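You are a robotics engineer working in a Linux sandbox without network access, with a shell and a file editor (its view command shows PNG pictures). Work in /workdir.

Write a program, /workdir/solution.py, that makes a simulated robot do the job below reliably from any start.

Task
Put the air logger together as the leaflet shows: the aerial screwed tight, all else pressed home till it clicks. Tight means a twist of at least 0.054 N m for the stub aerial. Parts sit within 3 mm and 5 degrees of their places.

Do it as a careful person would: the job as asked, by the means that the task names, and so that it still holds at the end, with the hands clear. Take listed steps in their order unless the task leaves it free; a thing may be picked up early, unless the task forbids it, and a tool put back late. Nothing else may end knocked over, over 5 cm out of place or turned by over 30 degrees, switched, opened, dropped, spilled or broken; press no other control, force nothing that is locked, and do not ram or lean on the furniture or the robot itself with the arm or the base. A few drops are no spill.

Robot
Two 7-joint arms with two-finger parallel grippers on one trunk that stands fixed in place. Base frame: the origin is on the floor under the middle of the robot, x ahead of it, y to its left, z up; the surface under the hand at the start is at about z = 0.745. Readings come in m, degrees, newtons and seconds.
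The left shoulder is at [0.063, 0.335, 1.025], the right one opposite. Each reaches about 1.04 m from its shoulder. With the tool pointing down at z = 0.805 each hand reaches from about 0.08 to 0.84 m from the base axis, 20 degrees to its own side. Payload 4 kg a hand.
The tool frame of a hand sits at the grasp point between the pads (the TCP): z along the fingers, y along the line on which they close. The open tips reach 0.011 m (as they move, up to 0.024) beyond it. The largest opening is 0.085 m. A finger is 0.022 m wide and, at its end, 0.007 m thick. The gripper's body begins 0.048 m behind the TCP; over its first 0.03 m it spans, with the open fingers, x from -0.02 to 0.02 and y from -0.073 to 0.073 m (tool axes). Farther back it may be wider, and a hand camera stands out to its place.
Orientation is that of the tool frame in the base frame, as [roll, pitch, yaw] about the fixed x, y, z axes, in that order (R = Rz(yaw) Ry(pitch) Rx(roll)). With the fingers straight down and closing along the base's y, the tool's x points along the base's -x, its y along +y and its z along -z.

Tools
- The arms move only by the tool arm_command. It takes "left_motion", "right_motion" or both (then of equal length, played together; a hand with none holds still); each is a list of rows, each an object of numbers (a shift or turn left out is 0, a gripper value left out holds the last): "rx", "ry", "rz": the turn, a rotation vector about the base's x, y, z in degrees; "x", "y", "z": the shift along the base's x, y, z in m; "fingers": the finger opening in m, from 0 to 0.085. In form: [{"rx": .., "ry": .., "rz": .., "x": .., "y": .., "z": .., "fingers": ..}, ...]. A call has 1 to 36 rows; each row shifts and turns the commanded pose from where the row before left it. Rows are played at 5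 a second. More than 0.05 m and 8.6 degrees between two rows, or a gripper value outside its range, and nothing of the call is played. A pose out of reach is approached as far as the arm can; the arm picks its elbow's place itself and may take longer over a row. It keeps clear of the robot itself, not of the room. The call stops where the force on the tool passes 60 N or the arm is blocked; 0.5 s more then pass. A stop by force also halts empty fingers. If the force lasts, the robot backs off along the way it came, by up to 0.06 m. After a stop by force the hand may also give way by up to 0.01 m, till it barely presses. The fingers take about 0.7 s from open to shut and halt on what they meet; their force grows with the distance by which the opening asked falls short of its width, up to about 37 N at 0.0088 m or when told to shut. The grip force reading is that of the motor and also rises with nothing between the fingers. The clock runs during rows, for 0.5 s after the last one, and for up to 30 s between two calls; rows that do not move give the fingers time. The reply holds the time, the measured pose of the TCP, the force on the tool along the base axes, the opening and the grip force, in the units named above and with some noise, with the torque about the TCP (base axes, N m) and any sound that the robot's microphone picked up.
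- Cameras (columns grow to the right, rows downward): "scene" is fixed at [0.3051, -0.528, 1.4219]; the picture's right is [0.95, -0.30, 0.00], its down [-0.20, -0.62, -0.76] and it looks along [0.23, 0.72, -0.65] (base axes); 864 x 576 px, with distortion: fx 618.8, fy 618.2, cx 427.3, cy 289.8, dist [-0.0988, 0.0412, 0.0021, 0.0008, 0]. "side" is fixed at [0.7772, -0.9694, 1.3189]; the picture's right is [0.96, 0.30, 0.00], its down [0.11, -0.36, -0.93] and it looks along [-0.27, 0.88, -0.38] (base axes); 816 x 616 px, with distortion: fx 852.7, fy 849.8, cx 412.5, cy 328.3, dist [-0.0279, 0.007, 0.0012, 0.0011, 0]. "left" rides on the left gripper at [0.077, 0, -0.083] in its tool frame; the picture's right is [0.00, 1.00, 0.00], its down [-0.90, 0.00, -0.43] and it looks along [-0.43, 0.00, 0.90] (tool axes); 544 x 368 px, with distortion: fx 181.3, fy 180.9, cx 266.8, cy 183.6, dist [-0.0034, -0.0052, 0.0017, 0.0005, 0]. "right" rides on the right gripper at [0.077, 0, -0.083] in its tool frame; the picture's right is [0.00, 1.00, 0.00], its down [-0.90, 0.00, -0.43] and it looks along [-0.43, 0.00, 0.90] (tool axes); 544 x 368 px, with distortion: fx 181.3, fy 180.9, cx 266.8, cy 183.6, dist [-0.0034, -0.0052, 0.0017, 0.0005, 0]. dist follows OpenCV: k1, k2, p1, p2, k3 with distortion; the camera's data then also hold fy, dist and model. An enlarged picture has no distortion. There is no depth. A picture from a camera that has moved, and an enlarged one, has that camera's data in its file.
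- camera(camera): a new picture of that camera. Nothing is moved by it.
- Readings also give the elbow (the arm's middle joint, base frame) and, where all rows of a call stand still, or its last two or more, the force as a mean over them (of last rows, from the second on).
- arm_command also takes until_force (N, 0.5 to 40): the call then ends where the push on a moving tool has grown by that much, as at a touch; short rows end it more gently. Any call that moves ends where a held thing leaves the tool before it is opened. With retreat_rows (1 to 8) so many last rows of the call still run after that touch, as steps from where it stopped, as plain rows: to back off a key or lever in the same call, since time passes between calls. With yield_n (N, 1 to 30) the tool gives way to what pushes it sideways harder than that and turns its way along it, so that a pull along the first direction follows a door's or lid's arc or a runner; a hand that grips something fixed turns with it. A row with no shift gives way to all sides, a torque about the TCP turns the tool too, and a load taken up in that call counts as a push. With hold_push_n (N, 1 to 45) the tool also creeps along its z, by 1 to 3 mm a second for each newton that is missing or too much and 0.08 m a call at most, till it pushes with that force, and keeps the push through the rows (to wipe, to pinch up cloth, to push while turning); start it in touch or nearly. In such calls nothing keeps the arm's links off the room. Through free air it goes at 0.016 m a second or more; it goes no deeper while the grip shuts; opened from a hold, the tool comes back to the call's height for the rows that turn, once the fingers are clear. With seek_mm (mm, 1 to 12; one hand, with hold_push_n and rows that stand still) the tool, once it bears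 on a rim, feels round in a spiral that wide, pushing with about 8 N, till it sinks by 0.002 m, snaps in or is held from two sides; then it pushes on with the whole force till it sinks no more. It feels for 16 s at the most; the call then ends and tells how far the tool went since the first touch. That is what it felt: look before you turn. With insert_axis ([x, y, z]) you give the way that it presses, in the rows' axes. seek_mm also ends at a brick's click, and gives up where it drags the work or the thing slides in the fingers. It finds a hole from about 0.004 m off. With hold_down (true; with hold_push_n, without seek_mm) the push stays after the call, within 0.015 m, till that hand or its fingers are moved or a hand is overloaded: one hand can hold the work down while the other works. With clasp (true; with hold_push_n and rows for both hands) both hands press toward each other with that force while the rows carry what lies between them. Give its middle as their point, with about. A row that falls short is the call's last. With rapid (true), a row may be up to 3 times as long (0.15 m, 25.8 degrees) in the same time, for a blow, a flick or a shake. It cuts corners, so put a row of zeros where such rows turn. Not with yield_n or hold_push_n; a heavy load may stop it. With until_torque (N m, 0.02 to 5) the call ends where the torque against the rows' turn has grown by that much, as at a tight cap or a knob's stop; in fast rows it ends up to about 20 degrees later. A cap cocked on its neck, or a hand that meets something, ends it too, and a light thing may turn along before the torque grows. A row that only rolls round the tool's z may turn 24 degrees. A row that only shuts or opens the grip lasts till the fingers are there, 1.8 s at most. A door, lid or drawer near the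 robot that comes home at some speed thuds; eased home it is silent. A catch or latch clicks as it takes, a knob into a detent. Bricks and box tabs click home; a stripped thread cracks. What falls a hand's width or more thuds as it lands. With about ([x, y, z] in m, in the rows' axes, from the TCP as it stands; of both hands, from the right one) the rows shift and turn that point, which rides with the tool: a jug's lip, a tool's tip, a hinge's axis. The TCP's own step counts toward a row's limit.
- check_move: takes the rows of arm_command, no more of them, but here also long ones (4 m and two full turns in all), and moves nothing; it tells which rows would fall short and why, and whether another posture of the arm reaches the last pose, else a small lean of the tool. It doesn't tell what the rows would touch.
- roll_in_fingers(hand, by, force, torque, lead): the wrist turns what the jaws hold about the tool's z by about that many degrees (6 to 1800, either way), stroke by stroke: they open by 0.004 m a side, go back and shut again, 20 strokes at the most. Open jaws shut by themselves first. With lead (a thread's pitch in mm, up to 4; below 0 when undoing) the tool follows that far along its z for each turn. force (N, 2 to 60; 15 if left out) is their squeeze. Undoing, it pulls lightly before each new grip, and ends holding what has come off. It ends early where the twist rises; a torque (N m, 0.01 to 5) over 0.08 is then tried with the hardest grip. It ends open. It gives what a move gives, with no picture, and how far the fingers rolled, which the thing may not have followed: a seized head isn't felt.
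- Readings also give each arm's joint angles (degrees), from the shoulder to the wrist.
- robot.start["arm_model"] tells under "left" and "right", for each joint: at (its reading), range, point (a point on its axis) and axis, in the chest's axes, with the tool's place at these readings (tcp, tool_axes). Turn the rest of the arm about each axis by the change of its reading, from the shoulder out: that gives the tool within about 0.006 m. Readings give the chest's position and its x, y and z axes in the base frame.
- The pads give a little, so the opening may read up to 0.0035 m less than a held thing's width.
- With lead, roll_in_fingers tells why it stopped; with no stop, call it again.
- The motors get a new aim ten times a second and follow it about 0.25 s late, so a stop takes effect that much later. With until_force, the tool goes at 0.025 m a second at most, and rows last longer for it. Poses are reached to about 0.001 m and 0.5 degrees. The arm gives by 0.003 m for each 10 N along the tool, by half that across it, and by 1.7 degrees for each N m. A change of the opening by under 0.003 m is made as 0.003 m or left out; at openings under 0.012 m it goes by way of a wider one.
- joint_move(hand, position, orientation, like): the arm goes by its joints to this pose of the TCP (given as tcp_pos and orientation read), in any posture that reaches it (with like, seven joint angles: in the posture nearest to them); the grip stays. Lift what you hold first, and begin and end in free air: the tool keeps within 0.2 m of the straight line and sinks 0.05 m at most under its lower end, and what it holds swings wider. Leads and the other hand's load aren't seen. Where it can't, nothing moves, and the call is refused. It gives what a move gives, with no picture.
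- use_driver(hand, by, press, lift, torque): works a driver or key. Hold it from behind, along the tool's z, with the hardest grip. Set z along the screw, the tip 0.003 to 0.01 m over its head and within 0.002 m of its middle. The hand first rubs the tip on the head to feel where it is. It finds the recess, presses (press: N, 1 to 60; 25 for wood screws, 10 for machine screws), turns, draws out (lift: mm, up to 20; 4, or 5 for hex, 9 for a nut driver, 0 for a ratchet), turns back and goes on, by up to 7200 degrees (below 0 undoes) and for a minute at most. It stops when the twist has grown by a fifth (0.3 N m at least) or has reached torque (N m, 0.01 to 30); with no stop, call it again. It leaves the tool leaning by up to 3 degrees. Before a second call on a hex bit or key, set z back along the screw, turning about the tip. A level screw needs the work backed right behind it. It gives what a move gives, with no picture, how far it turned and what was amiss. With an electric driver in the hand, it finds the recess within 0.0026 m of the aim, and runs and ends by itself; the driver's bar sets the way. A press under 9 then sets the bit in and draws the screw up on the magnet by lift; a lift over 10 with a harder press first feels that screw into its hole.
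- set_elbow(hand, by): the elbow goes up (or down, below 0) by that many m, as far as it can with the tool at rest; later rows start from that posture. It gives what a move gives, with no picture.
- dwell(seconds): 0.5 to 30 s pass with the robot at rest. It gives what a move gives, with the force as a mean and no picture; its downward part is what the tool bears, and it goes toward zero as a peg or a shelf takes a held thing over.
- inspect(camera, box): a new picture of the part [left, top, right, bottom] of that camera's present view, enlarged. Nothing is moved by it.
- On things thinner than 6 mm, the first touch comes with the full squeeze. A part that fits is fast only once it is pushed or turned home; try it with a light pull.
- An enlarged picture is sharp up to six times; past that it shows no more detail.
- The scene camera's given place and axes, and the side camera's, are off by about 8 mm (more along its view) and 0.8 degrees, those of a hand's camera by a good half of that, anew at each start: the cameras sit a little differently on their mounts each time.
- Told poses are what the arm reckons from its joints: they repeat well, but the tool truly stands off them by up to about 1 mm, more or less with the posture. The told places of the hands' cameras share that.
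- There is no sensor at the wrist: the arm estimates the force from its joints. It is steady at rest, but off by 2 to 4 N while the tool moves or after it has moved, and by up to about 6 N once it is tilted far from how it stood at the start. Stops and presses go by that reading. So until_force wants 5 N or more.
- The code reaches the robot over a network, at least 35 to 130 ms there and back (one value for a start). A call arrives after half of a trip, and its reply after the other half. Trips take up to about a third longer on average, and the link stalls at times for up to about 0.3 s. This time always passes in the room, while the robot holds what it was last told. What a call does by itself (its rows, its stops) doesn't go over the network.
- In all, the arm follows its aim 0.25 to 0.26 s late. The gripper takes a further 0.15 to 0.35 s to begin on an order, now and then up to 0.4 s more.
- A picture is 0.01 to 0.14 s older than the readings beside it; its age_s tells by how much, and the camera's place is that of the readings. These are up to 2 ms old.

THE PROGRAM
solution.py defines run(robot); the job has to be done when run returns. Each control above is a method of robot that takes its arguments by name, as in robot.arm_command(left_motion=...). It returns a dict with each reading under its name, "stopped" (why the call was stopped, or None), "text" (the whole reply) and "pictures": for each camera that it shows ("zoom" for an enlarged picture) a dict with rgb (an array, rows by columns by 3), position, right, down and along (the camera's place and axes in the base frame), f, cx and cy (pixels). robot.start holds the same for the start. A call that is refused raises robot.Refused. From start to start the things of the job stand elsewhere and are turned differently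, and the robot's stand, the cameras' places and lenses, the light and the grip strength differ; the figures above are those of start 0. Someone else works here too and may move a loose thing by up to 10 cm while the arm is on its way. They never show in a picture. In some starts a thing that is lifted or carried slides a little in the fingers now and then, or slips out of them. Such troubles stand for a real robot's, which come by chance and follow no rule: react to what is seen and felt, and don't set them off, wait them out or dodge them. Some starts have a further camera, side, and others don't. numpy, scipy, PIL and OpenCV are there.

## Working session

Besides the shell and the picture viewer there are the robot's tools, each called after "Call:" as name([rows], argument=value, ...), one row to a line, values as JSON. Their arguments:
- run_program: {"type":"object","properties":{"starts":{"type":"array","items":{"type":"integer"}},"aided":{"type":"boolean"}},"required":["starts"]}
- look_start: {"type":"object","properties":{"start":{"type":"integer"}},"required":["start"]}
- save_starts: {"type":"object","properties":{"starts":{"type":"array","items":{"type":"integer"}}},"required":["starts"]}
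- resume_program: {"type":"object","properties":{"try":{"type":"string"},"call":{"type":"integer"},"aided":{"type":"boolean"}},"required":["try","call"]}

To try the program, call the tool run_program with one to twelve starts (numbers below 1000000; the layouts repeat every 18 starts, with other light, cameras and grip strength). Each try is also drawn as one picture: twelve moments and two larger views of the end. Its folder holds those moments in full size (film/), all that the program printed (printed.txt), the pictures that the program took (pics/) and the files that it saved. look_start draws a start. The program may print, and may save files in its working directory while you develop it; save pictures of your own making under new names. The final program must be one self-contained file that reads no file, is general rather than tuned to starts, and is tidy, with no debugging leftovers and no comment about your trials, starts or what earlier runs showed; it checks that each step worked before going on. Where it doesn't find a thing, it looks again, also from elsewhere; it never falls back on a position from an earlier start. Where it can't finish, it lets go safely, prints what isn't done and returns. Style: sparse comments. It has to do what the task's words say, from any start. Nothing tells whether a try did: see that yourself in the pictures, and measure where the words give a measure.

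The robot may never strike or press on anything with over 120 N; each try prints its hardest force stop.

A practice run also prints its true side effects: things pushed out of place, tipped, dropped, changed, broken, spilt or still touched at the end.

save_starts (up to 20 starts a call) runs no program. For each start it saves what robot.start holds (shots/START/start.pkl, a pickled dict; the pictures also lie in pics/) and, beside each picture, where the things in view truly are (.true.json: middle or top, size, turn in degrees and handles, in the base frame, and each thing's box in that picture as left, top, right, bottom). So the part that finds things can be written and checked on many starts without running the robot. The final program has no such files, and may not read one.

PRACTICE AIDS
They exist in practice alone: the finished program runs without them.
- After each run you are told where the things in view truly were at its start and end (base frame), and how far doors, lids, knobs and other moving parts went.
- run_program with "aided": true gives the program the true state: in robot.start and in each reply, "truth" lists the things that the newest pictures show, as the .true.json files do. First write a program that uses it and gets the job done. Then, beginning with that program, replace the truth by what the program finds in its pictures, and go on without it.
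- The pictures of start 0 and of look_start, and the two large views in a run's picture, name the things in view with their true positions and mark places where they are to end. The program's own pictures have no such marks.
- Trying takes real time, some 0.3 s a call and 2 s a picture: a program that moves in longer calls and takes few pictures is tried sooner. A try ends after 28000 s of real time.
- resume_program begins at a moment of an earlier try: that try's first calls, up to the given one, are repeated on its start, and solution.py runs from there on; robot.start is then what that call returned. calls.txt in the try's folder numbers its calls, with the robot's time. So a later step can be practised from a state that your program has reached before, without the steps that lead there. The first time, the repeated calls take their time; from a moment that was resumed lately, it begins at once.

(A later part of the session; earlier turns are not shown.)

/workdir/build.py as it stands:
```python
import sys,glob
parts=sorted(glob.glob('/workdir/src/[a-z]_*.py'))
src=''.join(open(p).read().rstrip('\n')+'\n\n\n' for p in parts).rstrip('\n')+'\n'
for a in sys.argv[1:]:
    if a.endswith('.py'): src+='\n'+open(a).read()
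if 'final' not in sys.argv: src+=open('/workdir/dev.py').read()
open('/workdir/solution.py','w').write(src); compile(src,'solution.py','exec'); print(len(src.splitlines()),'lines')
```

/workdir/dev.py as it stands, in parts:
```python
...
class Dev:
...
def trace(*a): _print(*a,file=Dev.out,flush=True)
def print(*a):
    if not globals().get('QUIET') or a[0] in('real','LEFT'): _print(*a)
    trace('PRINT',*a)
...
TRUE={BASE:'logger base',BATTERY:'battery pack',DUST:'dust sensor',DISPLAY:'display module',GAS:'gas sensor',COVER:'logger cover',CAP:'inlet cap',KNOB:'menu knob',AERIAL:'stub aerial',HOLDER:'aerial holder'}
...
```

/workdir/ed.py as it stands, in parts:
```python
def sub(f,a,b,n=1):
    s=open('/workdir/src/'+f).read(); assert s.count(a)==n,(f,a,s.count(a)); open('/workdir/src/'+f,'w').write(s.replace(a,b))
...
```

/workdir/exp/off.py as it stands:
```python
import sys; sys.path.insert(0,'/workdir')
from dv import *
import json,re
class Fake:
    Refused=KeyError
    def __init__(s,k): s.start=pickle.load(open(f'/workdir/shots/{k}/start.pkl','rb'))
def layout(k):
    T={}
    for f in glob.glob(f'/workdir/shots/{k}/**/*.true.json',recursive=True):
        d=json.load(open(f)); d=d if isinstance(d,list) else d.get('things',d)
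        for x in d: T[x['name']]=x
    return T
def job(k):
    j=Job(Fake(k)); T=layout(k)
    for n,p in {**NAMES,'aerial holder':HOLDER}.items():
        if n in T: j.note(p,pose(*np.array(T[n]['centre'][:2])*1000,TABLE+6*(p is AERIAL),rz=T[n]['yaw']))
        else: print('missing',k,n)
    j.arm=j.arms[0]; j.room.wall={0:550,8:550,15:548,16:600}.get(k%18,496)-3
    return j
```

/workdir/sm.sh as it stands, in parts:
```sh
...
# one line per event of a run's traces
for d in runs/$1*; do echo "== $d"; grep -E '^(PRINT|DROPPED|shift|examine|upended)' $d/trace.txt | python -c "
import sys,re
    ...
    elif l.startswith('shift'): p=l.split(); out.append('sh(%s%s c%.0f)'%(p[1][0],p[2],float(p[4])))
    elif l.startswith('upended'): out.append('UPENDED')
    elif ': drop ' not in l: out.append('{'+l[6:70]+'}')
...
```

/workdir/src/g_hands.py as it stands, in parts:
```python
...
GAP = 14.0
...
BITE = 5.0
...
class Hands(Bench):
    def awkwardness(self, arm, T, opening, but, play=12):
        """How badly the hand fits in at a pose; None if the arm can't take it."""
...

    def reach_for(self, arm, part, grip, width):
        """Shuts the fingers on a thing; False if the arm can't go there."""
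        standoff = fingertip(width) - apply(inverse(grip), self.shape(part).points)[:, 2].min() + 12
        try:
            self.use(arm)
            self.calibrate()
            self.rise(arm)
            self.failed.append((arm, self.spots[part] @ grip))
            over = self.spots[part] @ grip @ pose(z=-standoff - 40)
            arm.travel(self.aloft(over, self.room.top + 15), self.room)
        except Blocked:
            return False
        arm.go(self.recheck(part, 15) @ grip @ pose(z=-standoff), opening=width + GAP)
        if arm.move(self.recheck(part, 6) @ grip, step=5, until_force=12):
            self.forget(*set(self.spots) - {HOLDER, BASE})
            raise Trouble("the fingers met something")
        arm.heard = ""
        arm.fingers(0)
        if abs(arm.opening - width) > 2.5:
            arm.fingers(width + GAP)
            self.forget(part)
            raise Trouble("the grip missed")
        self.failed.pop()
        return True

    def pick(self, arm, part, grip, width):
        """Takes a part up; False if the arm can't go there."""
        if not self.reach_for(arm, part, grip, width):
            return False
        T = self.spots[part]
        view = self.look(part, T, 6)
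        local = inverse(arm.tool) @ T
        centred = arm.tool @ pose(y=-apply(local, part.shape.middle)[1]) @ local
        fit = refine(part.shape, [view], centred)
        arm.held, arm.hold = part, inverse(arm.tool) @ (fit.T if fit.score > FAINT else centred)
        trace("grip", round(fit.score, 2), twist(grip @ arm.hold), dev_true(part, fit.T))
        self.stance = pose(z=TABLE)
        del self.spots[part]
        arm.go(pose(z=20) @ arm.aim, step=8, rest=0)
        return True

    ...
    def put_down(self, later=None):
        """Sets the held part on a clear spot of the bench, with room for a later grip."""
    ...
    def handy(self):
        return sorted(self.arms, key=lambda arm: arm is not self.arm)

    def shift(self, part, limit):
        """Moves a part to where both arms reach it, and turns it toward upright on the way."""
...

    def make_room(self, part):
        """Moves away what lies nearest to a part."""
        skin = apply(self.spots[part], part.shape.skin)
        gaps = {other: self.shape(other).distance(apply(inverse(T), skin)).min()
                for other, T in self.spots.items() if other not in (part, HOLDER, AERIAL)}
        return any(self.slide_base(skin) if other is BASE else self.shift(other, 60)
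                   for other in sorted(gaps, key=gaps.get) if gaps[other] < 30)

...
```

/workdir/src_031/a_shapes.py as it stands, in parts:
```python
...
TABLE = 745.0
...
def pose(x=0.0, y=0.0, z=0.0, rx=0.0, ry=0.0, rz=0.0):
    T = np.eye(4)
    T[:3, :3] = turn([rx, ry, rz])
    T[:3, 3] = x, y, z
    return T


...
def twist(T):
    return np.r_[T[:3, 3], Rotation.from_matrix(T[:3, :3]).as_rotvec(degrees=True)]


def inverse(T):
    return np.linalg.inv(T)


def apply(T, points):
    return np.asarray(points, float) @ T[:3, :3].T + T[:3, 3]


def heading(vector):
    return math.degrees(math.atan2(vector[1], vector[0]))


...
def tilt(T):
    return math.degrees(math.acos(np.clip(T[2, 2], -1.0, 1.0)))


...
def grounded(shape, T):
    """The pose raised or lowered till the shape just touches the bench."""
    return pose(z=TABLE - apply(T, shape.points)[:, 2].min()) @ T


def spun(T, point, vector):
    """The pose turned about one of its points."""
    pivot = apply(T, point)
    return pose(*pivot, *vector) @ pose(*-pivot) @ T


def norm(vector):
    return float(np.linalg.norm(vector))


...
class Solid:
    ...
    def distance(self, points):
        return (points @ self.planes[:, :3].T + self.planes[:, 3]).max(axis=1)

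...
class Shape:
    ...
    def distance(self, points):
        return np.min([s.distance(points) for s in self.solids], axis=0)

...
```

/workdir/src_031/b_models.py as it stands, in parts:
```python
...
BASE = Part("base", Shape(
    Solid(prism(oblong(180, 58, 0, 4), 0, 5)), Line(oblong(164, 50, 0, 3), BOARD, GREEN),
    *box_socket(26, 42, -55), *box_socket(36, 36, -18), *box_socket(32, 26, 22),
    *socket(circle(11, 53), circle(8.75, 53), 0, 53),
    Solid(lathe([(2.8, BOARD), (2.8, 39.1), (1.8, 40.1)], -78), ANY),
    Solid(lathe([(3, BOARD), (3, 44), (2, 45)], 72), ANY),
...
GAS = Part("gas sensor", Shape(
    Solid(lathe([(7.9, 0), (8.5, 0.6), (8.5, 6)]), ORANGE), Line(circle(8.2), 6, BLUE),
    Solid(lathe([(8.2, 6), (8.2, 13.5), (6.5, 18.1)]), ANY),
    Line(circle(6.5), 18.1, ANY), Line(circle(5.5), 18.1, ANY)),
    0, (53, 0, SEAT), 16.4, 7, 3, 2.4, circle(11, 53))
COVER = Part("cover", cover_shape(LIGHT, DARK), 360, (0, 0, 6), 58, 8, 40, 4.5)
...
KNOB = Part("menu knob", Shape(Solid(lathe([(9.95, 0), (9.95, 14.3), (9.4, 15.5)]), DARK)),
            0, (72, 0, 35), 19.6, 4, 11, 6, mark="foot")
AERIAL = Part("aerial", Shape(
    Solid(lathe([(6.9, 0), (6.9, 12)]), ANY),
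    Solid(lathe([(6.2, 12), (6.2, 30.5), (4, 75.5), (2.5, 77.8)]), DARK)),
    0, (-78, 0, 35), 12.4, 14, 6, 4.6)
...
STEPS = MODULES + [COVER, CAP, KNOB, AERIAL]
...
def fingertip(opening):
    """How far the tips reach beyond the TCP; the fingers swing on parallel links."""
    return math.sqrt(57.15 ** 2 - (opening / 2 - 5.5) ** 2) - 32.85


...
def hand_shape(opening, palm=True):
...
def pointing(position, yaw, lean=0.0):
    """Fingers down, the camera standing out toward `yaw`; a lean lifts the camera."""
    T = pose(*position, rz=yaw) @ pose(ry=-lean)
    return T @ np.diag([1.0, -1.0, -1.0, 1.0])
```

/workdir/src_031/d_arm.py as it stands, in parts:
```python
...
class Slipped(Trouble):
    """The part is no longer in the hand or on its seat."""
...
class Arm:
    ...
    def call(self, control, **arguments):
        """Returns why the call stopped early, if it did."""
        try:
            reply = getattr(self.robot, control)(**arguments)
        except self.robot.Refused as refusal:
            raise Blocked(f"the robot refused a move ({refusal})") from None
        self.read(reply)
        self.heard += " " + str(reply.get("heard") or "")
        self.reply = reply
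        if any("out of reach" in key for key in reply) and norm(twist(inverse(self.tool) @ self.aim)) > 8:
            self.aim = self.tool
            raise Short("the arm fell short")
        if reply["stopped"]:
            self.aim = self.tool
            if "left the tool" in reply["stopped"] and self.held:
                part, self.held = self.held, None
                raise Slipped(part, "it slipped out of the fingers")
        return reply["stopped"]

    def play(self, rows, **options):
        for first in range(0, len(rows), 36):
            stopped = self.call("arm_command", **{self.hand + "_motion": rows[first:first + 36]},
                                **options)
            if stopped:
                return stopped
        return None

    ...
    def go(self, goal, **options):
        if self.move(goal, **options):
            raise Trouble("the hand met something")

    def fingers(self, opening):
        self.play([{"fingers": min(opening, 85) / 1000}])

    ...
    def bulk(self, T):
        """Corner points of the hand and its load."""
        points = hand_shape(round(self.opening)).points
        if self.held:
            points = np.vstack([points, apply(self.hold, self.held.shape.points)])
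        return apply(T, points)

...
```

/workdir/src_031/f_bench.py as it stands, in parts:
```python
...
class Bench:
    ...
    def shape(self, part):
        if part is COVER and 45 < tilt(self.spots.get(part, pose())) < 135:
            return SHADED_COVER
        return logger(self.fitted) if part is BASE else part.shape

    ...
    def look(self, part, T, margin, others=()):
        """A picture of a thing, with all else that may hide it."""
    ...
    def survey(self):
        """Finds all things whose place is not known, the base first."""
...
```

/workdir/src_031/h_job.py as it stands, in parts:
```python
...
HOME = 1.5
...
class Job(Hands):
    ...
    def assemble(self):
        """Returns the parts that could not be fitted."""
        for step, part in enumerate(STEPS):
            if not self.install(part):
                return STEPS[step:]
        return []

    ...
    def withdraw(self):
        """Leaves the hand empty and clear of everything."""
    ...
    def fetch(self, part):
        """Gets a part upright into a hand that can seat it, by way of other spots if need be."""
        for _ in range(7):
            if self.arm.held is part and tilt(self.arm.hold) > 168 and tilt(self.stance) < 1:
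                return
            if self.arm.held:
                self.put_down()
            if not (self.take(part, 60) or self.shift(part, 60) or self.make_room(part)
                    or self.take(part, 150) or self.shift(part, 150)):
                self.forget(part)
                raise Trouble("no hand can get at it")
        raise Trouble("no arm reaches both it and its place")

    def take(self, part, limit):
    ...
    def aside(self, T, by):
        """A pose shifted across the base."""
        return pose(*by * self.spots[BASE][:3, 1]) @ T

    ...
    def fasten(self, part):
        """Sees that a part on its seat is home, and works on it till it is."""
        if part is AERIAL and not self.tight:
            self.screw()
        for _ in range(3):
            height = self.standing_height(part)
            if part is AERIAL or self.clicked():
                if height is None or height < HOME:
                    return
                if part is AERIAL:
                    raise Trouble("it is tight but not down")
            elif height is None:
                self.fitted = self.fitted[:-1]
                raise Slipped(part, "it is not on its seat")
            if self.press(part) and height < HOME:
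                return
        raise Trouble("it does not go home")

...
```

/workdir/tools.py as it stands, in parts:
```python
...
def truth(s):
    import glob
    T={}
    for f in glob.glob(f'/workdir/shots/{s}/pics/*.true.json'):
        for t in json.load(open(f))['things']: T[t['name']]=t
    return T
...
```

```bash
cd /workdir; cat ed.py; python - <<'E'
from ed import *
sub('d_arm.py','''        if reply["stopped"]:
            self.aim = self.tool
            if "left the tool" in reply["stopped"] and self.held:
                part, self.held = self.held, None
                raise Slipped(part, "it slipped out of the fingers")
        return reply["stopped"]
''','''        if reply["stopped"]:
            self.aim = self.tool
        if self.held and ("left the tool" in str(reply["stopped"]) or self.opening < 3):
            part, self.held = self.held, None
            raise Slipped(part, "it slipped out of the fingers")
        return reply["stopped"]
''')
sub('g_hands.py','''    def reach_for(self, arm, part, grip, width):
''','''    def reach_for(self, arm, part, grip, width, slack=2.5):
''')
sub('g_hands.py','''        if abs(arm.opening - width) > 2.5:
''','''        if abs(arm.opening - width) > slack:
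''')
sub('g_hands.py','''    def pick(self, arm, part, grip, width):
        """Takes a part up; False if the arm can't go there."""
        if not self.reach_for(arm, part, grip, width):
''','''    def pick(self, arm, part, grip, width, slack=2.5):
        """Takes a part up; False if the arm can't go there."""
        if not self.reach_for(arm, part, grip, width, slack):
''')
sub('g_hands.py','''    def make_room(self, part):
''','''    def pinches(self, arm, part):
        """Costs, widths and poses of the tool for taking a part from straight above, however it lies."""
        T = self.spots[part]
        for yaw in range(0, 360, 10):
            frame = pose(*apply(T, part.shape.middle), rz=yaw)
            skin = apply(inverse(frame) @ T, part.shape.skin)
            _, y, z = skin[abs(skin[:, 0]) < 11].T
            width = np.ptp(y)
            if width + GAP > 85:
                continue
            tips = min(z[y < y.min() + 2].max(), z[y > y.max() - 2].max()) - BITE
            tips = max(min(tips, 0.0), skin[:, 2].min() + 3)
            grip = inverse(T) @ frame @ pointing((0, y.min() + width / 2, tips + fingertip(width)), 0)
            if hand_shape(round(width + GAP)).distance(apply(inverse(grip), part.shape.skin)).min() > 3:
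                cost = self.awkwardness(arm, T @ grip, width + GAP, part)
                if cost is not None:
                    yield cost + width / 2, width, grip

    def pluck(self, part, limit):
        """Pinches a part that no fitting grip reaches, and lets it settle on a clear spot."""
        plans = [(*plan, arm) for arm in self.handy() for plan in self.pinches(arm, part)]
        cost, width, grip, arm = min(plans, key=lambda plan: plan[0], default=(limit, 0, None, None))
        T = self.spots[part]
        trace("pluck", cost, width)
        if cost >= limit or not self.pick(arm, part, grip, width, width / 2):
            return False
        lying, axis = pose(*-T[:3, 3]) @ T, np.cross(T[:3, 2], [0, 0, 1]) + 1e-9
        hand = hand_shape(round(width + GAP)).points
        for righting in (40, 20, 0):
            self.stance = grounded(part.shape, pose(0, 0, 0, *axis * min(righting, tilt(T)) / norm(axis)) @ lying)
            if apply(self.stance @ grip, hand)[:, 2].min() > TABLE + 2:
                break
        self.put_down()
        self.fallen[part] = apply(self.spots.pop(part), part.shape.middle)[:2]
        self.survey()
        return True

    def make_room(self, part):
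''')
sub('h_job.py','''                    or self.take(part, 150) or self.shift(part, 150)):''','''                    or self.take(part, 150) or self.shift(part, 150) or self.pluck(part, 170)):''')
sub('h_job.py','''                if height is None or height < HOME:
                    return
''','''                if height is None or height < HOME + (part is AERIAL):
                    return
''')
E
grep -n "ground\b\|self.stance" src/*.py | head -30; cat exp/t30.py | head -80
```

```text
def sub(f,a,b,n=1):
    s=open('/workdir/src/'+f).read(); assert s.count(a)==n,(f,a,s.count(a)); open('/workdir/src/'+f,'w').write(s.replace(a,b))
def between(f,a,b,new):
    s=open('/workdir/src/'+f).read(); i=s.index(a); j=s.index(b,i) if b else len(s); open('/workdir/src/'+f,'w').write(s[:i]+new+s[j:])
src/f_bench.py:19:        self.spots, self.fitted, self.ground = {}, (), []
src/f_bench.py:20:        self.fallen, self.stance, self.failed = {}, None, []
src/f_bench.py:32:        self.ground.append(T[:2, 3])
src/g_hands.py:155:        self.stance = pose(z=TABLE)
src/g_hands.py:179:        near = min(x for x, _ in self.ground)
src/g_hands.py:180:        hull = ConvexHull([*self.ground, (near, -100), (near, self.room.wall - 130)])
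src/g_hands.py:194:                T = pose(*xy, rz=yaw) @ self.stance
src/g_hands.py:239:                self.stance = stance_after(part, yaw, lean)
src/g_hands.py:241:                self.put_down(later and clear_grip(part, yaw, later, self.stance))
src/g_hands.py:274:            self.stance = grounded(part.shape, pose(0, 0, 0, *axis * min(righting, tilt(T)) / norm(axis)) @ lying)
src/g_hands.py:275:            if apply(self.stance @ grip, hand)[:, 2].min() > TABLE + 2:
src/h_job.py:81:            if self.arm.held is part and tilt(self.arm.hold) > 168 and tilt(self.stance) < 1:
import sys,os; os.environ['OMP_NUM_THREADS']=os.environ['OPENBLAS_NUM_THREADS']='1'; sys.path.insert(0,'/workdir/exp')
from off import *
import dv; dv.trace=lambda *a:None
# kinematic simulation of the recovery plan: no pictures, perfect moves
class Sim(Job):
    def use(s,arm):
        if arm is not s.arm: s.log.append('swap')
        Job.use(s,arm)
    def calibrate(s): pass
    def recheck(s,part,r,o=()): return s.spots[part]
    def regauge(s): return True
    def look(s,*a): return None
    def release(s): s.let_go()
dv.refine=lambda shape,views,T,*a,**k: Fit(T,1.0)
dv.dev_true=lambda *a:''
def rig(j):
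    for arm in j.arms:
        def call(control,arm=arm,**a):
            if control=='joint_move':
                arm.joints=np.array(a['like']); arm.tool=placed(a['position'],Rotation.from_euler('xyz',a['orientation'],degrees=True))
            else:
                for r in a[arm.hand+'_motion']:
                    if 'fingers' in r: arm.opening=r['fingers']*1000 or j.want
                if norm(twist(inverse(arm.tool)@arm.aim))>1:
                    q=min(arm.postures(arm.aim,arm.joints,0),key=lambda q:abs(q-arm.joints).max(),default=None)
                    if q is None: j.log.append('SHORT'); arm.aim=arm.tool; raise Short('short')
                    arm.joints=q; arm.tool=arm.aim
        arm.call=call
    reach=j.reach_for
    def reach_for(arm,part,grip,width):
        j.want=width; ok=reach(arm,part,grip,width)
        j.log.append((arm.hand[0]+'%.0f'%(180-tilt(grip))) if ok else 'B'); return ok
    j.reach_for=reach_for
rng=np.random.default_rng(int(sys.argv[1]))
for k in range(int(sys.argv[1]),18,2):
    out=[]
    for part,way in ((AERIAL,pose(ry=93)),(DISPLAY,pose(ry=180)),(CAP,pose(ry=180)),(BATTERY,pose(rx=90)),(COVER,pose(ry=180))):
        j=job(k); j.__class__=Sim; j.log=[]; rig(j)
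        j.fitted=tuple(STEPS[:STEPS.index(part)]); P=j.spots[part][:2,3]; B=j.spots[BASE][:2,3]
        for p in j.fitted+(part,): j.spots.pop(p)
        for _ in range(200):
            xy=P+(B-P)*rng.uniform(0,1)+rng.normal(0,25,2)
            T=grounded(part.shape,pose(*xy,rz=rng.uniform(0,360))@way@pose(*-part.shape.middle))
            sk=apply(T,part.shape.skin)
            if min(s.distance(apply(inverse(X),sk)).min() for s,X in j.things())>1 and sk[:,1].max()<490: break
        j.spots[part]=T; j.rise(j.arm); j.arm.travel(pointing((*xy,910),0),j.room)
        try: j.fetch(part)
        except Trouble as t: j.log.append('FAIL '+str(t))
        out.append(part.name[:4]+':'+' '.join(j.log))
    print(k,' | '.join(out),flush=True)
```

```bash
cd /workdir; cat > exp/chaos2.py <<'E'
class Chaos: part=None; stage=None; done=set(); rng=None; force=False
def _drop(arm,toward=None):
    part=arm.held; Chaos.part=None; arm.held=None
    d=np.zeros(3) if toward is None else toward/max(norm(toward),1e-6)*0.01
    rows=[dict(x=d[0],y=d[1],z=d[2]) for _ in range(4)]; rows[0]['fingers']=(arm.opening+7)/1000
    try: arm.play(rows+[{}]*3)
    except Slipped: pass
    arm.aim=arm.tool; arm.go(arm.aim@pose(z=-50)); arm.fingers(60); arm.look(None)
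    t=Dev.truth.get(TRUE[part]); trace('DROPPED',part.name,Chaos.stage,t['centre'],'tilt',t['tilt'],'tool',arm.tool[:3,3])
    Chaos.force=Chaos.rng.random()<0.5
    raise Slipped(part,'drop %s %s'%(Chaos.stage,t['tilt']))
_fit,_come=Job.fit,Job.come_in
def come_in(self,part,goal):
    if Chaos.part and Chaos.stage=='base':
        r=Chaos.rng.uniform(3,8 if part in (GAS,KNOB,AERIAL) else 18)*Chaos.rng.choice([-1,1])
        _come(self,part,self.aside(goal,r)); _drop(self.arm)
    return _come(self,part,goal)
def fit(self,part):
    if part not in Chaos.done:
        Chaos.done.add(part); Chaos.part=part; Chaos.stage='base'
        if part is COVER and Chaos.rng.random()<0.6:
            arm=self.arm; Chaos.stage='roll'
            T=arm.aim@arm.hold; axis=T[:3,0]*np.sign(np.cross(T[:3,0],[0,0,1])@(arm.shoulder-T[:3,3]))
            G=spun(T,(0,0,14),66*axis)@inverse(arm.hold)
            G=pose(z=TABLE+6-arm.bulk(G)[:,2].min())@G
            if self.awkwardness(arm,G,72,None) is not None and self.awkwardness(arm,G,72,None)<100:
                arm.go(pose(z=50)@arm.aim); arm.go(pose(z=40)@G); arm.go(G); _drop(arm)
            Chaos.stage='base'
    return _fit(self,part)
Job.fit,Job.come_in=fit,come_in
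_fetch=Job.fetch
def fetch(self,part):
    if Chaos.force and not self.arm.held:
        Chaos.force=False; trace('FORCED',self.pluck(part,170))
    return _fetch(self,part)
Job.fetch=fetch
def run(robot):
    job=Job(robot); Chaos.rng=np.random.default_rng(int(robot.start['pictures']['left']['rgb'].sum()))
    left=job.assemble(); job.withdraw(); print('LEFT',[p.name for p in left])
QUIET=True
E
sed -i "s/upended)' /upended|pluck)' /; s/    elif l.startswith('upended')/    elif l.startswith('pluck'): p=l.split(); out.append('PLUCK(c%.0f w%.0f)'%(float(p[1]),float(p[2])))\n    elif l.startswith('upended')/" sm.sh; cat sm.sh | head -5
cat > exp/t31.py <<'E'
import sys; sys.path.insert(0,'/workdir/exp')
from off import *
import time
j=job(1008%18)
j.fitted=tuple(STEPS[:3])
for p in j.fitted: j.spots.pop(p)
j.spots[BASE]=pose(547.14,218.38,745,rz=-149.05)
j.spots[GAS]=pose(505.58,185.05,757.17,-31.74,-21.35,-9.75)
t=time.time()
for arm in j.arms:
    for c,w,g in sorted(j.pinches(arm,GAS),key=lambda p:p[0])[:4]: print(arm.hand,c,w,twist(j.spots[GAS]@g)[:3],heading((j.spots[GAS]@g)[:,0]))
print(time.time()-t)
j.spots[COVER]=grounded(COVER.shape,pose(*j.spots[COVER][:2,3],rz=30)@pose(rx=90))
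for arm in j.arms:
    for c,w,g in sorted(j.pinches(arm,COVER),key=lambda p:p[0])[:3]: print(arm.hand,c,w,twist(j.spots[COVER]@g)[:3],heading((j.spots[COVER]@g)[:,0]))
E
python exp/t31.py
```

```text
#!/bin/bash
# one line per event of a run's traces
for d in runs/$1*; do echo "== $d"; grep -E '^(PRINT|DROPPED|shift|examine|upended|pluck)' $d/trace.txt | python -c "
import sys,re
out=[]
left 60.21975755155343 24.495687670449755 [503.57 189.12 782.14] 40.00000000000001
left 60.21975755155343 24.495687670449755 [503.57 189.12 782.14] -140.0
left 87.18332684709964 24.021079171235534 [503.84 189.14 782.17] 49.99999999999999
left 87.18332684709975 24.021079171235534 [503.84 189.14 782.17] -130.00000000000003
right 60.21975755155343 24.495687670449755 [503.57 189.12 782.14] 40.00000000000001
right 87.18332684709964 24.021079171235534 [503.84 189.14 782.17] 49.99999999999999
right 87.18332684709975 24.021079171235534 [503.84 189.14 782.17] -130.00000000000003
right 87.42802052749866 24.526549472320447 [503.39 189.07 782.14] 29.999999999999996
0.6128377914428711
left 14.000000000000002 28.000000000000004 [480.   -10.12 797.71] -149.99999999999997
left 14.000000000000004 28.000000000000007 [480.   -10.12 797.71] 29.999999999999996
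left 15.826919637680533 31.653839275361065 [480.   -10.12 797.41] -160.0
right 14.000000000000002 28.000000000000004 [480.   -10.12 797.71] -149.99999999999997
right 14.000000000000004 28.000000000000007 [480.   -10.12 797.71] 29.999999999999996
right 15.826919637680533 31.653839275361065 [480.   -10.12 797.41] -160.0
```

```bash
cd /workdir; python build.py exp/chaos2.py
```

```text
2063 lines
```

Call:
run_program(starts=[1008,3,7,10,14,17], aided=true)

```text
start 1008: the program ran to its end; ended at 1364 s after 955 calls; force stops 0; side effects: none; picture: runs/032_start1008/film.png
truly, at the start (base frame, m): logger base middle [0.548, 0.219, 0.768], turned -149.0 degrees; battery pack middle [0.348, 0.227, 0.753], turned -1.0 degrees; dust sensor middle [0.485, 0.378, 0.753], turned -11.0 degrees; display module middle [0.374, 0.337, 0.757], turned -75.0 degrees; gas sensor middle [0.687, 0.233, 0.754], turned -111.0 degrees; logger cover middle [0.473, 0.002, 0.759], turned -68.0 degrees; inlet cap middle [0.524, -0.174, 0.753], turned -155.0 degrees; menu knob middle [0.349, -0.064, 0.753], turned -173.0 degrees; stub aerial middle [0.677, 0.012, 0.79], turned 80.0 degrees; steel thumb nut middle [0.545, -0.408, 0.849], turned -90.0 degrees; aerial holder middle [0.677, 0.012, 0.752], turned -100.0 degrees; fan guard middle [0.545, -0.45, 0.839], turned -90.0 degrees; dust filter middle [0.545, -0.45, 0.831], turned -90.0 degrees; fan shroud middle [0.545, -0.45, 0.822], turned -90.0 degrees; steel thumb nut middle [0.545, -0.492, 0.849], turned -90.0 degrees; file server middle [0.545, -0.45, 0.797], turned -90.0 degrees
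truly, at the end (base frame, m): logger base middle [0.546, 0.219, 0.768], turned -149.0 degrees; battery pack middle [0.593, 0.247, 0.761], turned 31.0 degrees; dust sensor middle [0.562, 0.228, 0.761], turned -149.0 degrees; display module middle [0.527, 0.207, 0.764], turned -149.0 degrees; gas sensor middle [0.329, 0.02, 0.753], turned -91.0 degrees; logger cover middle [0.473, 0.002, 0.759], turned -68.0 degrees; inlet cap middle [0.524, -0.174, 0.753], turned -155.0 degrees; menu knob middle [0.349, -0.064, 0.753], turned -173.0 degrees; stub aerial middle [0.677, 0.012, 0.79], turned 80.0 degrees; steel thumb nut middle [0.545, -0.408, 0.849], turned -90.0 degrees; fan guard middle [0.545, -0.45, 0.839], turned -90.0 degrees; dust filter middle [0.545, -0.45, 0.831], turned -90.0 degrees; fan shroud middle [0.545, -0.45, 0.822], turned -90.0 degrees; aerial holder middle [0.677, 0.012, 0.752], turned -100.0 degrees; file server middle [0.545, -0.45, 0.797], turned -90.0 degrees; clogged fan middle [0.435, -0.62, 0.755], turned -90.0 degrees
LEFT ['gas sensor', 'cover', 'inlet cap', 'menu knob', 'aerial']
real 1860 cpu 166 pictures 263

start 3: the program ran to its end; ended at 3653 s after 1226 calls; force stops 0; side effects: none; picture: runs/032_start3/film.png
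truly, at the start (base frame, m): logger base middle [0.499, 0.123, 0.768], turned -33.0 degrees; battery pack middle [0.382, 0.335, 0.753], turned -29.0 degrees; dust sensor middle [0.333, 0.111, 0.753], turned -174.0 degrees; display module middle [0.336, 0.031, 0.757], turned -113.0 degrees; gas sensor middle [0.374, 0.232, 0.754], turned 40.0 degrees; logger cover middle [0.349, -0.101, 0.759], turned 81.0 degrees; inlet cap middle [0.53, 0.249, 0.753], turned -75.0 degrees; menu knob middle [0.52, -0.152, 0.753], turned 147.0 degrees; stub aerial middle [0.558, -0.076, 0.79], turned 92.0 degrees; aerial holder middle [0.558, -0.076, 0.752], turned -88.0 degrees; air logger leaflet middle [0.757, 0.23, 0.878], turned -101.0 degrees
truly, at the end (base frame, m): logger base middle [0.498, 0.125, 0.768], turned -32.0 degrees; battery pack middle [0.451, 0.155, 0.761], turned -32.0 degrees; dust sensor middle [0.482, 0.135, 0.761], turned 148.0 degrees; display module middle [0.516, 0.114, 0.764], turned -32.0 degrees; gas sensor middle [0.542, 0.097, 0.762], turned -77.0 degrees; logger cover middle [0.498, 0.125, 0.765], turned -32.0 degrees; inlet cap middle [0.482, 0.135, 0.782], turned -106.0 degrees; menu knob middle [0.559, 0.087, 0.788], turned 148.0 degrees; stub aerial middle [0.455, 0.226, 0.751], turned -105.0 degrees; steel thumb nut middle [0.495, -0.458, 0.849], turned -90.0 degrees; air logger leaflet middle [0.758, 0.23, 0.878], turned -101.0 degrees; fan guard middle [0.495, -0.5, 0.839], turned -90.0 degrees; dust filter middle [0.495, -0.5, 0.831], turned -90.0 degrees; steel thumb nut middle [0.495, -0.542, 0.849], turned -90.0 degrees; fan shroud middle [0.495, -0.5, 0.822], turned -90.0 degrees; file server middle [0.495, -0.5, 0.797], turned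 -90.0 degrees
LEFT ['aerial']
real 4769 cpu 1058 pictures 499

start 7: the program ran to its end; ended at 1357 s after 654 calls; force stops 0; side effects: none; picture: runs/032_start7/film.png
truly, at the start (base frame, m): logger base middle [0.631, 0.363, 0.768], turned -26.0 degrees; battery pack middle [0.464, 0.212, 0.753], turned -90.0 degrees; dust sensor middle [0.462, 0.321, 0.753], turned 21.0 degrees; display module middle [0.561, 0.202, 0.757], turned 155.0 degrees; gas sensor middle [0.577, 0.102, 0.754], turned -82.0 degrees; logger cover middle [0.724, 0.168, 0.759], turned 99.0 degrees; inlet cap middle [0.514, 0.078, 0.753], turned 7.0 degrees; menu knob middle [0.709, -0.022, 0.753], turned 24.0 degrees; stub aerial middle [0.586, -0.112, 0.79], turned 67.0 degrees; steel thumb nut middle [0.595, -0.542, 0.849], turned -90.0 degrees; fan guard middle [0.595, -0.5, 0.839], turned -90.0 degrees; steel thumb nut middle [0.595, -0.458, 0.849], turned -90.0 degrees; dust filter middle [0.595, -0.5, 0.831], turned -90.0 degrees; fan shroud middle [0.595, -0.5, 0.822], turned -90.0 degrees; new fan middle [0.595, -0.5, 0.807], turned -90.0 degrees; file server middle [0.595, -0.5, 0.797], turned -90.0 degrees
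truly, at the end (base frame, m): logger base middle [0.63, 0.363, 0.768], turned -27.0 degrees; battery pack middle [0.581, 0.389, 0.761], turned -27.0 degrees; dust sensor middle [0.614, 0.372, 0.761], turned -27.0 degrees; display module middle [0.649, 0.353, 0.764], turned 153.0 degrees; gas sensor middle [0.677, 0.339, 0.762], turned -39.0 degrees; logger cover middle [0.63, 0.363, 0.765], turned -27.0 degrees; inlet cap middle [0.614, 0.372, 0.782], turned 16.0 degrees; menu knob middle [0.473, -0.014, 0.755], turned -26.0 degrees; stub aerial middle [0.586, -0.112, 0.79], turned 67.0 degrees; aerial holder middle [0.586, -0.112, 0.752], turned -113.0 degrees; steel thumb nut middle [0.595, -0.458, 0.849], turned -90.0 degrees; fan guard middle [0.595, -0.5, 0.839], turned -90.0 degrees; dust filter middle [0.595, -0.5, 0.831], turned -90.0 degrees; steel thumb nut middle [0.595, -0.542, 0.849], turned -90.0 degrees; fan shroud middle [0.595, -0.5, 0.822], turned -90.0 degrees
LEFT ['menu knob', 'aerial']
real 1825 cpu 249 pictures 214

start 10: the program ran to its end; ended at 1459 s after 1054 calls; force stops 0; side effects: none; picture: runs/032_start10/film.png
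truly, at the start (base frame, m): logger base middle [0.532, 0.219, 0.768], turned 88.0 degrees; battery pack middle [0.419, 0.296, 0.753], turned -80.0 degrees; dust sensor middle [0.571, 0.376, 0.753], turned 40.0 degrees; display module middle [0.638, 0.299, 0.757], turned -121.0 degrees; gas sensor middle [0.359, 0.269, 0.754], turned 52.0 degrees; logger cover middle [0.353, 0.067, 0.759], turned -96.0 degrees; inlet cap middle [0.465, 0.106, 0.753], turned 64.0 degrees; menu knob middle [0.503, 0.031, 0.753], turned 160.0 degrees; stub aerial middle [0.593, -0.001, 0.79], turned 106.0 degrees; aerial holder middle [0.593, -0.001, 0.752], turned -74.0 degrees
truly, at the end (base frame, m): logger base middle [0.532, 0.219, 0.768], turned 88.0 degrees; battery pack middle [0.53, 0.164, 0.761], turned -92.0 degrees; dust sensor middle [0.532, 0.201, 0.761], turned -2.0 degrees; display module middle [0.533, 0.241, 0.764], turned 88.0 degrees; gas sensor middle [0.449, -0.02, 0.753], turned 90.0 degrees; logger cover middle [0.353, 0.067, 0.759], turned -96.0 degrees; inlet cap middle [0.465, 0.106, 0.753], turned 64.0 degrees; menu knob middle [0.503, 0.031, 0.753], turned 160.0 degrees; stub aerial middle [0.593, -0.001, 0.79], turned 106.0 degrees; aerial holder middle [0.593, -0.001, 0.752], turned -74.0 degrees; steel thumb nut middle [0.495, -0.458, 0.849], turned -90.0 degrees; air logger leaflet middle [0.783, 0.007, 0.878], turned -87.0 degrees; fan guard middle [0.495, -0.5, 0.839], turned -90.0 degrees; dust filter middle [0.495, -0.5, 0.831], turned -90.0 degrees; fan shroud middle [0.495, -0.5, 0.822], turned -90.0 degrees; file server middle [0.495, -0.5, 0.797], turned -90.0 degrees
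LEFT ['gas sensor', 'cover', 'inlet cap', 'menu knob', 'aerial']
real 2064 cpu 162 pictures 282

start 14: the program ran to its end; ended at 1356 s after 971 calls; force stops 0; side effects: none; picture: runs/032_start14/film.png
truly, at the start (base frame, m): logger base middle [0.534, 0.19, 0.768], turned -44.0 degrees; battery pack middle [0.309, 0.356, 0.753], turned -67.0 degrees; dust sensor middle [0.56, 0.339, 0.753], turned -10.0 degrees; display module middle [0.386, -0.083, 0.757], turned -150.0 degrees; gas sensor middle [0.513, 0.304, 0.754], turned -74.0 degrees; logger cover middle [0.325, 0.063, 0.759], turned 108.0 degrees; inlet cap middle [0.377, -0.151, 0.753], turned 3.0 degrees; menu knob middle [0.457, 0.002, 0.753], turned 150.0 degrees; stub aerial middle [0.51, -0.053, 0.79], turned 93.0 degrees; aerial holder middle [0.51, -0.053, 0.752], turned -87.0 degrees; air logger leaflet middle [0.747, 0.189, 0.878], turned -89.0 degrees
truly, at the end (base frame, m): logger base middle [0.534, 0.192, 0.768], turned -44.0 degrees; battery pack middle [0.494, 0.23, 0.761], turned -44.0 degrees; dust sensor middle [0.521, 0.204, 0.761], turned -44.0 degrees; display module middle [0.549, 0.177, 0.764], turned 136.0 degrees; gas sensor middle [0.449, 0.075, 0.753], turned -89.0 degrees; logger cover middle [0.325, 0.063, 0.759], turned 108.0 degrees; inlet cap middle [0.377, -0.151, 0.753], turned 3.0 degrees; menu knob middle [0.457, 0.002, 0.753], turned 150.0 degrees; stub aerial middle [0.51, -0.053, 0.79], turned 93.0 degrees; aerial holder middle [0.51, -0.053, 0.752], turned -87.0 degrees; air logger leaflet middle [0.747, 0.189, 0.878], turned -89.0 degrees; file server middle [0.495, -0.5, 0.797], turned -90.0 degrees; clogged fan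 middle [0.385, -0.67, 0.755], turned -90.0 degrees
LEFT ['gas sensor', 'cover', 'inlet cap', 'menu knob', 'aerial']
real 1956 cpu 150 pictures 264

start 17: the program ran to its end; ended at 1844 s after 1148 calls; force stops 1, the hardest at 60 N; side effects: none; picture: runs/032_start17/film.png
truly, at the start (base frame, m): logger base middle [0.386, 0.12, 0.768], turned -180.0 degrees; battery pack middle [0.25, 0.105, 0.753], turned 157.0 degrees; dust sensor middle [0.306, 0.245, 0.753], turned -39.0 degrees; display module middle [0.48, 0.343, 0.757], turned -178.0 degrees; gas sensor middle [0.366, 0.014, 0.754], turned 177.0 degrees; logger cover middle [0.527, 0.147, 0.759], turned -88.0 degrees; inlet cap middle [0.444, 0.199, 0.753], turned -140.0 degrees; menu knob middle [0.286, -0.074, 0.753], turned -63.0 degrees; stub aerial middle [0.488, -0.083, 0.79], turned 83.0 degrees; aerial holder middle [0.488, -0.083, 0.752], turned -97.0 degrees; air logger leaflet middle [0.692, 0.137, 0.878], turned -89.0 degrees; steel thumb nut middle [0.445, -0.458, 0.849], turned -90.0 degrees
truly, at the end (base frame, m): logger base middle [0.385, 0.12, 0.768], turned -180.0 degrees; battery pack middle [0.44, 0.121, 0.761], turned 0.0 degrees; dust sensor middle [0.403, 0.12, 0.761], turned -90.0 degrees; display module middle [0.363, 0.12, 0.764], turned 0.0 degrees; gas sensor middle [0.332, 0.12, 0.762], turned -134.0 degrees; logger cover middle [0.259, 0.26, 0.759], turned 150.0 degrees; inlet cap middle [0.444, 0.199, 0.753], turned -140.0 degrees; menu knob middle [0.286, -0.074, 0.753], turned -63.0 degrees; stub aerial middle [0.488, -0.083, 0.79], turned 83.0 degrees; steel thumb nut middle [0.445, -0.458, 0.849], turned -90.0 degrees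; fan guard middle [0.445, -0.5, 0.839], turned -90.0 degrees; dust filter middle [0.445, -0.5, 0.831], turned -90.0 degrees; steel thumb nut middle [0.445, -0.542, 0.849], turned -90.0 degrees; fan shroud middle [0.445, -0.5, 0.822], turned -90.0 degrees; new fan middle [0.445, -0.5, 0.807], turned -90.0 degrees; file server middle [0.445, -0.5, 0.797], turned -90.0 degrees
LEFT ['cover', 'inlet cap', 'menu knob', 'aerial']
real 2753 cpu 392 pictures 289
```

```bash
cd /workdir; ./sm.sh 032 | cut -c1-900
```

```text
== runs/032_start10

  battery base z 0.763 t6: ex(0.98 t6/6 e1) PLUCK(c22 w44) ex(0.95 t2/0 e1) 
  dust sensor base z 0.763 t7: ex(0.83 t7/7 e0) sh(l0 c8) {display: the display is not where it was} 
  display base z 0.766 t10: ex(0.95 t11/10 e1) sh(l0 c10) 
  gas sensor base z 0.764 t63: ex(0.8 t62/63 e1) PLUCK(c64 w24) ex(0.84 t91/91 e1) sh(l90 c4) sh(l90 c1) sh(l90 c1) sh(l90 c1) sh(l90 c1) sh(l90 c1) sh(l90 c1) {gas sensor: no arm reaches both it and its place} sh(l90 c1) sh(l90 c1) sh(l90 c1) sh(l90 c1) sh(l90 c1) sh(l90 c1) sh(l90 c1) {gas sensor: no arm reaches both it and its place} sh(l90 c1) sh(l90 c1) sh(l90 c1) sh(l90 c1) sh(l90 c1) sh(l90 c1) sh(l90 c1) {gas sensor: no arm reaches both it and its place} sh(l90 c1) sh(l90 c1) sh(l90 c1) sh(l90 c1) sh(l90 c1) sh(l90 c1) sh(l90 c1) {gas sensor: no arm reaches both it and its place} sh(l90 c1) sh(l90 c1) sh(l90 c1) sh(l90 c1) sh(l90 c1) sh(l90 c1) sh(l90 c1) {gas sensor: no arm reaches both it and its place} sh(l90 c1) sh(l90 c1) sh(l90 c1) sh(l90 c1) sh(l90 c1) sh(l90 c1) sh(l90 c1) {gas sensor: no arm reaches both it and its place} {LEFT ['gas sensor', 'cover', 'inlet cap', 'menu 
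== runs/032_start1008

  battery base z 0.763 t7: ex(0.89 t7/7 e1) PLUCK(c22 w44) {battery: it slipped out of the fingers} ex(0.93 t4/0 e1) {battery: it slipped out of the fingers} ex(0.97 t17/18 e1) sh(l0 c2) 
  dust sensor base z 0.765 t2: ex(0.82 t1/2 e1) sh(l0 c5) 
  display base z 0.767 t12: ex(0.9 t12/12 e1) sh(l0 c9) 
  gas sensor base z 0.764 t28: ex(0.77 t27/28 e1) PLUCK(c79 w23) {gas sensor: it slipped out of the fingers} ex(0.42 t102/91 e3) ex(0.76 t91/91 e1) sh(l90 c3) sh(l90 c2) sh(l90 c2) sh(l90 c2) sh(l90 c2) sh(l90 c2) sh(l90 c2) {gas sensor: no arm reaches both it and its place} sh(l90 c2) sh(l90 c2) sh(l90 c2) sh(l90 c2) sh(l90 c2) sh(l90 c2) sh(l90 c2) {gas sensor: no arm reaches both it and its place} sh(l90 c2) sh(l90 c2) sh(l90 c2) sh(l90 c2) sh(l90 c2) sh(l90 c2) sh(l90 c2) {gas sensor: no arm reaches both it and its place} sh(l90 c2) sh(l90 c2) sh(l90 c2) sh(l90 c2) sh(l90 c2) sh(l90 c2) sh(l90 c2) {gas sensor: no arm reaches both it and its place} sh(l90 c2) sh(l90 c2) sh(l90 c2) sh(l90 c2) sh(l90 c2) sh(l90 c2) sh(l90 c2) {gas sensor: no arm reaches both it and its place} {LEFT ['gas sensor', 'cover', 'inlet cap', 'menu knob', 'aerial']} {real 1860 cpu 166 pictures 263}
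== runs/032_start14
{battery: the battery is not where it was} 
  battery base z 0.763 t7: ex(0.98 t7/7 e1) sh(l0 c2) 
  dust sensor base z 0.763 t7: ex(0.88 t7/7 e1) sh(l0 c6) 
  display base z 0.767 t12: ex(0.93 t12/12 e1) sh(l0 c14) 
  gas sensor base z 0.764 t38: ex(0.86 t38/38 e1) PLUCK(c58 w24) ex(0.79 t91/91 e1) sh(l90 c3) sh(l90 c1) sh(l90 c1) sh(l90 c1) sh(l90 c1) sh(l90 c1) sh(l90 c1) {gas sensor: no arm reaches both it and its place} sh(l90 c1) sh(l90 c1) sh(l90 c1) sh(l90 c1) sh(l90 c1) sh(l90 c1) sh(l90 c1) {gas sensor: no arm reaches both it and its place} sh(l90 c1) sh(l90 c1) sh(l90 c1) sh(l90 c1) sh(l90 c1) sh(l90 c1) sh(l90 c1) {gas sensor: no arm reaches both it and its place} sh(l90 c1) sh(l90 c1) sh(l90 c1) sh(l90 c1) sh(l90 c1) sh(l90 c1) sh(l90 c1) {gas sensor: no arm reaches both it and its place} sh(l90 c1) sh(l90 c1) sh(l90 c1) sh(l90 c1) sh(l90 c1) sh(l90 c1) sh(l90 c1) {gas sensor: no arm reaches both it and its place} sh(l90 c1) sh(l90 c1) sh(l90 c1) {gas sensor: it slipped out of the fingers} {LEFT ['gas sensor', 'cover', 'inlet cap', 'menu knob', 'aerial']} {real 1956 cpu 150 pictures 264}
== runs/032_start17

  battery base z 0.763 t6: ex(0.94 t6/6 e1) PLUCK(c22 w44) ex(0.93 t1/0 e1) {battery: the battery is not where it was} ex(0.85 t3/0 e1) sh(l20 c5) {REFUSED joint_move it found no way there; nothing moved left [0.} 
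  dust sensor base z 0.763 t7: ex(0.89 t7/7 e1) sh(l0 c6) 
  display base z 0.766 t10: ex(0.95 t10/10 e1) PLUCK(c15 w30) ex(0.94 t0/0 e0) 
  gas sensor base z 0.764 t22: ex(0.82 t23/22 e1) sh(l0 c134) 
  cover base z 0.759 t180: ex(0.27 t179/180 e74) ex(0.99 t180/180 e1) sh(l180 c1) sh(l140 c2) sh(l35 c3) sh(l20 c7) {REFUSED joint_move it found no way there; nothing moved left [ 0} sh(l20 c7) {REFUSED joint_move it found no way there; nothing moved left [ 0} sh(l20 c7) {REFUSED joint_move it found no way there; nothing moved left [ 0} sh(l20 c7) {REFUSED joint_move it found no way there; nothing moved left [ 0} {cover: no arm reaches both it and its place} sh(l20 c7) {REFUSED joint_move it found no way there; nothing moved left [ 0} sh(l20 c7) {REFUSED joint_move it found no way there; nothing moved left [ 0} sh(l20 c7) {REFUSED joint_move it found no way there; nothing moved left [ 0} sh(l20 c7) {REFUSED joint_move it found no way there; nothing moved left [ 0} sh(l20 c7) {REFUSED joint_move it found no way there; nothing moved left [ 0} sh(l20 c7) {REFUSED joint_move it found no way 
== runs/032_start3

  battery base z 0.764 t7: ex(0.94 t7/7 e0) PLUCK(c22 w45) ex(0.94 t1/0 e0) {dust sensor: it slipped out of the fingers} ex(0.99 t179/0 e0) UPENDED 
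  dust sensor base z 0.763 t9: ex(0.85 t9/9 e0) sh(l0 c5) 
  display base z 0.767 t14: ex(0.85 t15/14 e1) PLUCK(c22 w32) ex(0.9 t0/0 e1) {display: the display is not where it was} ex(0.96 t1/0 e0) 
  gas sensor base z 0.764 t27: ex(0.85 t28/27 e1) PLUCK(c66 w22) ex(0.92 t0/0 e0) {cover: it slipped out of the fingers} ex(0.97 t0/0 e0) 
  cover base z 0.759 t180: ex(0.4 t173/180 e50) ex(0.98 t180/180 e0) PLUCK(c31 w60) ex(1.0 t180/180 e1) sh(l140 c7) sh(l50 c5) 
  inlet cap base z 0.783 t0: ex(0.82 t1/0 e0) 
  menu knob base z 0.789 t88: ex(0.9 t88/88 e1) PLUCK(c20 w21) ex(0.98 t90/90 e1) sh(l90 c2) sh(l50 c2) 
  aerial base z 0.751 t93: ex(0.49 t90/93 e47) ex(0.45 t91/93 e97) ex(0.39 t90/93 e38) ex(0.47 t91/93 e95) ex(0.46 t92/93 e204) ex(0.46 t90/93 e54) ex(0.43 t90/93 e90) ex(0.45 t90/93 e86) ex(0.4 t92/93 e4) {aerial: not found: aerial} ex(0.48 t90/93 e97) ex(0.44 t90/93 e101) ex(0.38 t112/93 e199) ex(0.46 t91/93 e56) ex(0.43 t90/93 e90) ex(0.47 t91/93 e91) ex(0.4 t92/93 e4) {aerial: not found: aerial} ex(0.46 t90/93 e97) ex(0.37 t90/93 e37) ex(0.43 t90/93 e80) ex(0.45 t108/93 e201) ex(0.47 t90/93 e56) ex(0.43 t90/93 e90) ex(0.44 t90/93 e95) ex(0.38 t92/93 e4) {aerial: not found: aerial} ex(0.44 t90/93 e86) ex(0.39 t92/93 e4) ex(0.45 t89/93 e101) ex(0.43 t87/93 e205) ex(0.47 t91/93 e56) ex(0.44 t90/93 e90) ex(0.44 t90/93 e86) ex(0.38 t92/93 e4) {aerial: not found: aerial} ex(0.44 t90/93 e87) ex(0.51 t90/93 e98) ex(0.44 t90/93 e94) ex(0.41 t87/93 e212) ex(0.47 t90/93 e45) ex(0.44 t90/93 e91)
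== runs/032_start7

  battery base z 0.764 t9: ex(0.99 t8/9 e0) sh(l0 c9) 
  dust sensor base z 0.763 t8: ex(0.95 t8/8 e1) PLUCK(c20 w39) ex(0.97 t1/0 e0) 
  display base z 0.767 t13: ex(0.94 t13/13 e0) PLUCK(c21 w31) ex(0.96 t0/0 e1) 
  gas sensor base z 0.766 t0: ex(0.85 t0/0 e1) sh(l0 c76) {gas sensor: it slipped out of the fingers} ex(0.94 t0/0 e1) 
  cover base z 0.759 t180: ex(0.21 t173/180 e38) ex(0.96 t180/180 e0) sh(l180 c1) sh(l140 c2) sh(l35 c3) 
  inlet cap base z 0.786 t32: ex(0.88 t32/32 e0) PLUCK(c26 w29) ex(0.91 t0/0 e0) {inlet cap: it slipped out of the fingers} ex(0.93 t1/0 e0) sh(l20 c0) {menu knob: it slipped out of the fingers} ex(0.99 t0/0 e0) 
  menu knob base z 0.79 t90: ex(0.87 t91/90 e0) PLUCK(c20 w21) ex(0.96 t89/90 e1) sh(l50 c3) {menu knob: no clear spot to put it down} {menu knob: no clear spot to put it down} {menu knob: no clear spot to put it down} {menu knob: no clear spot to put it down} {menu knob: no clear spot to put it down} {LEFT ['menu knob', 'aerial']} {real 1825 cpu 249 pictures 214}
```

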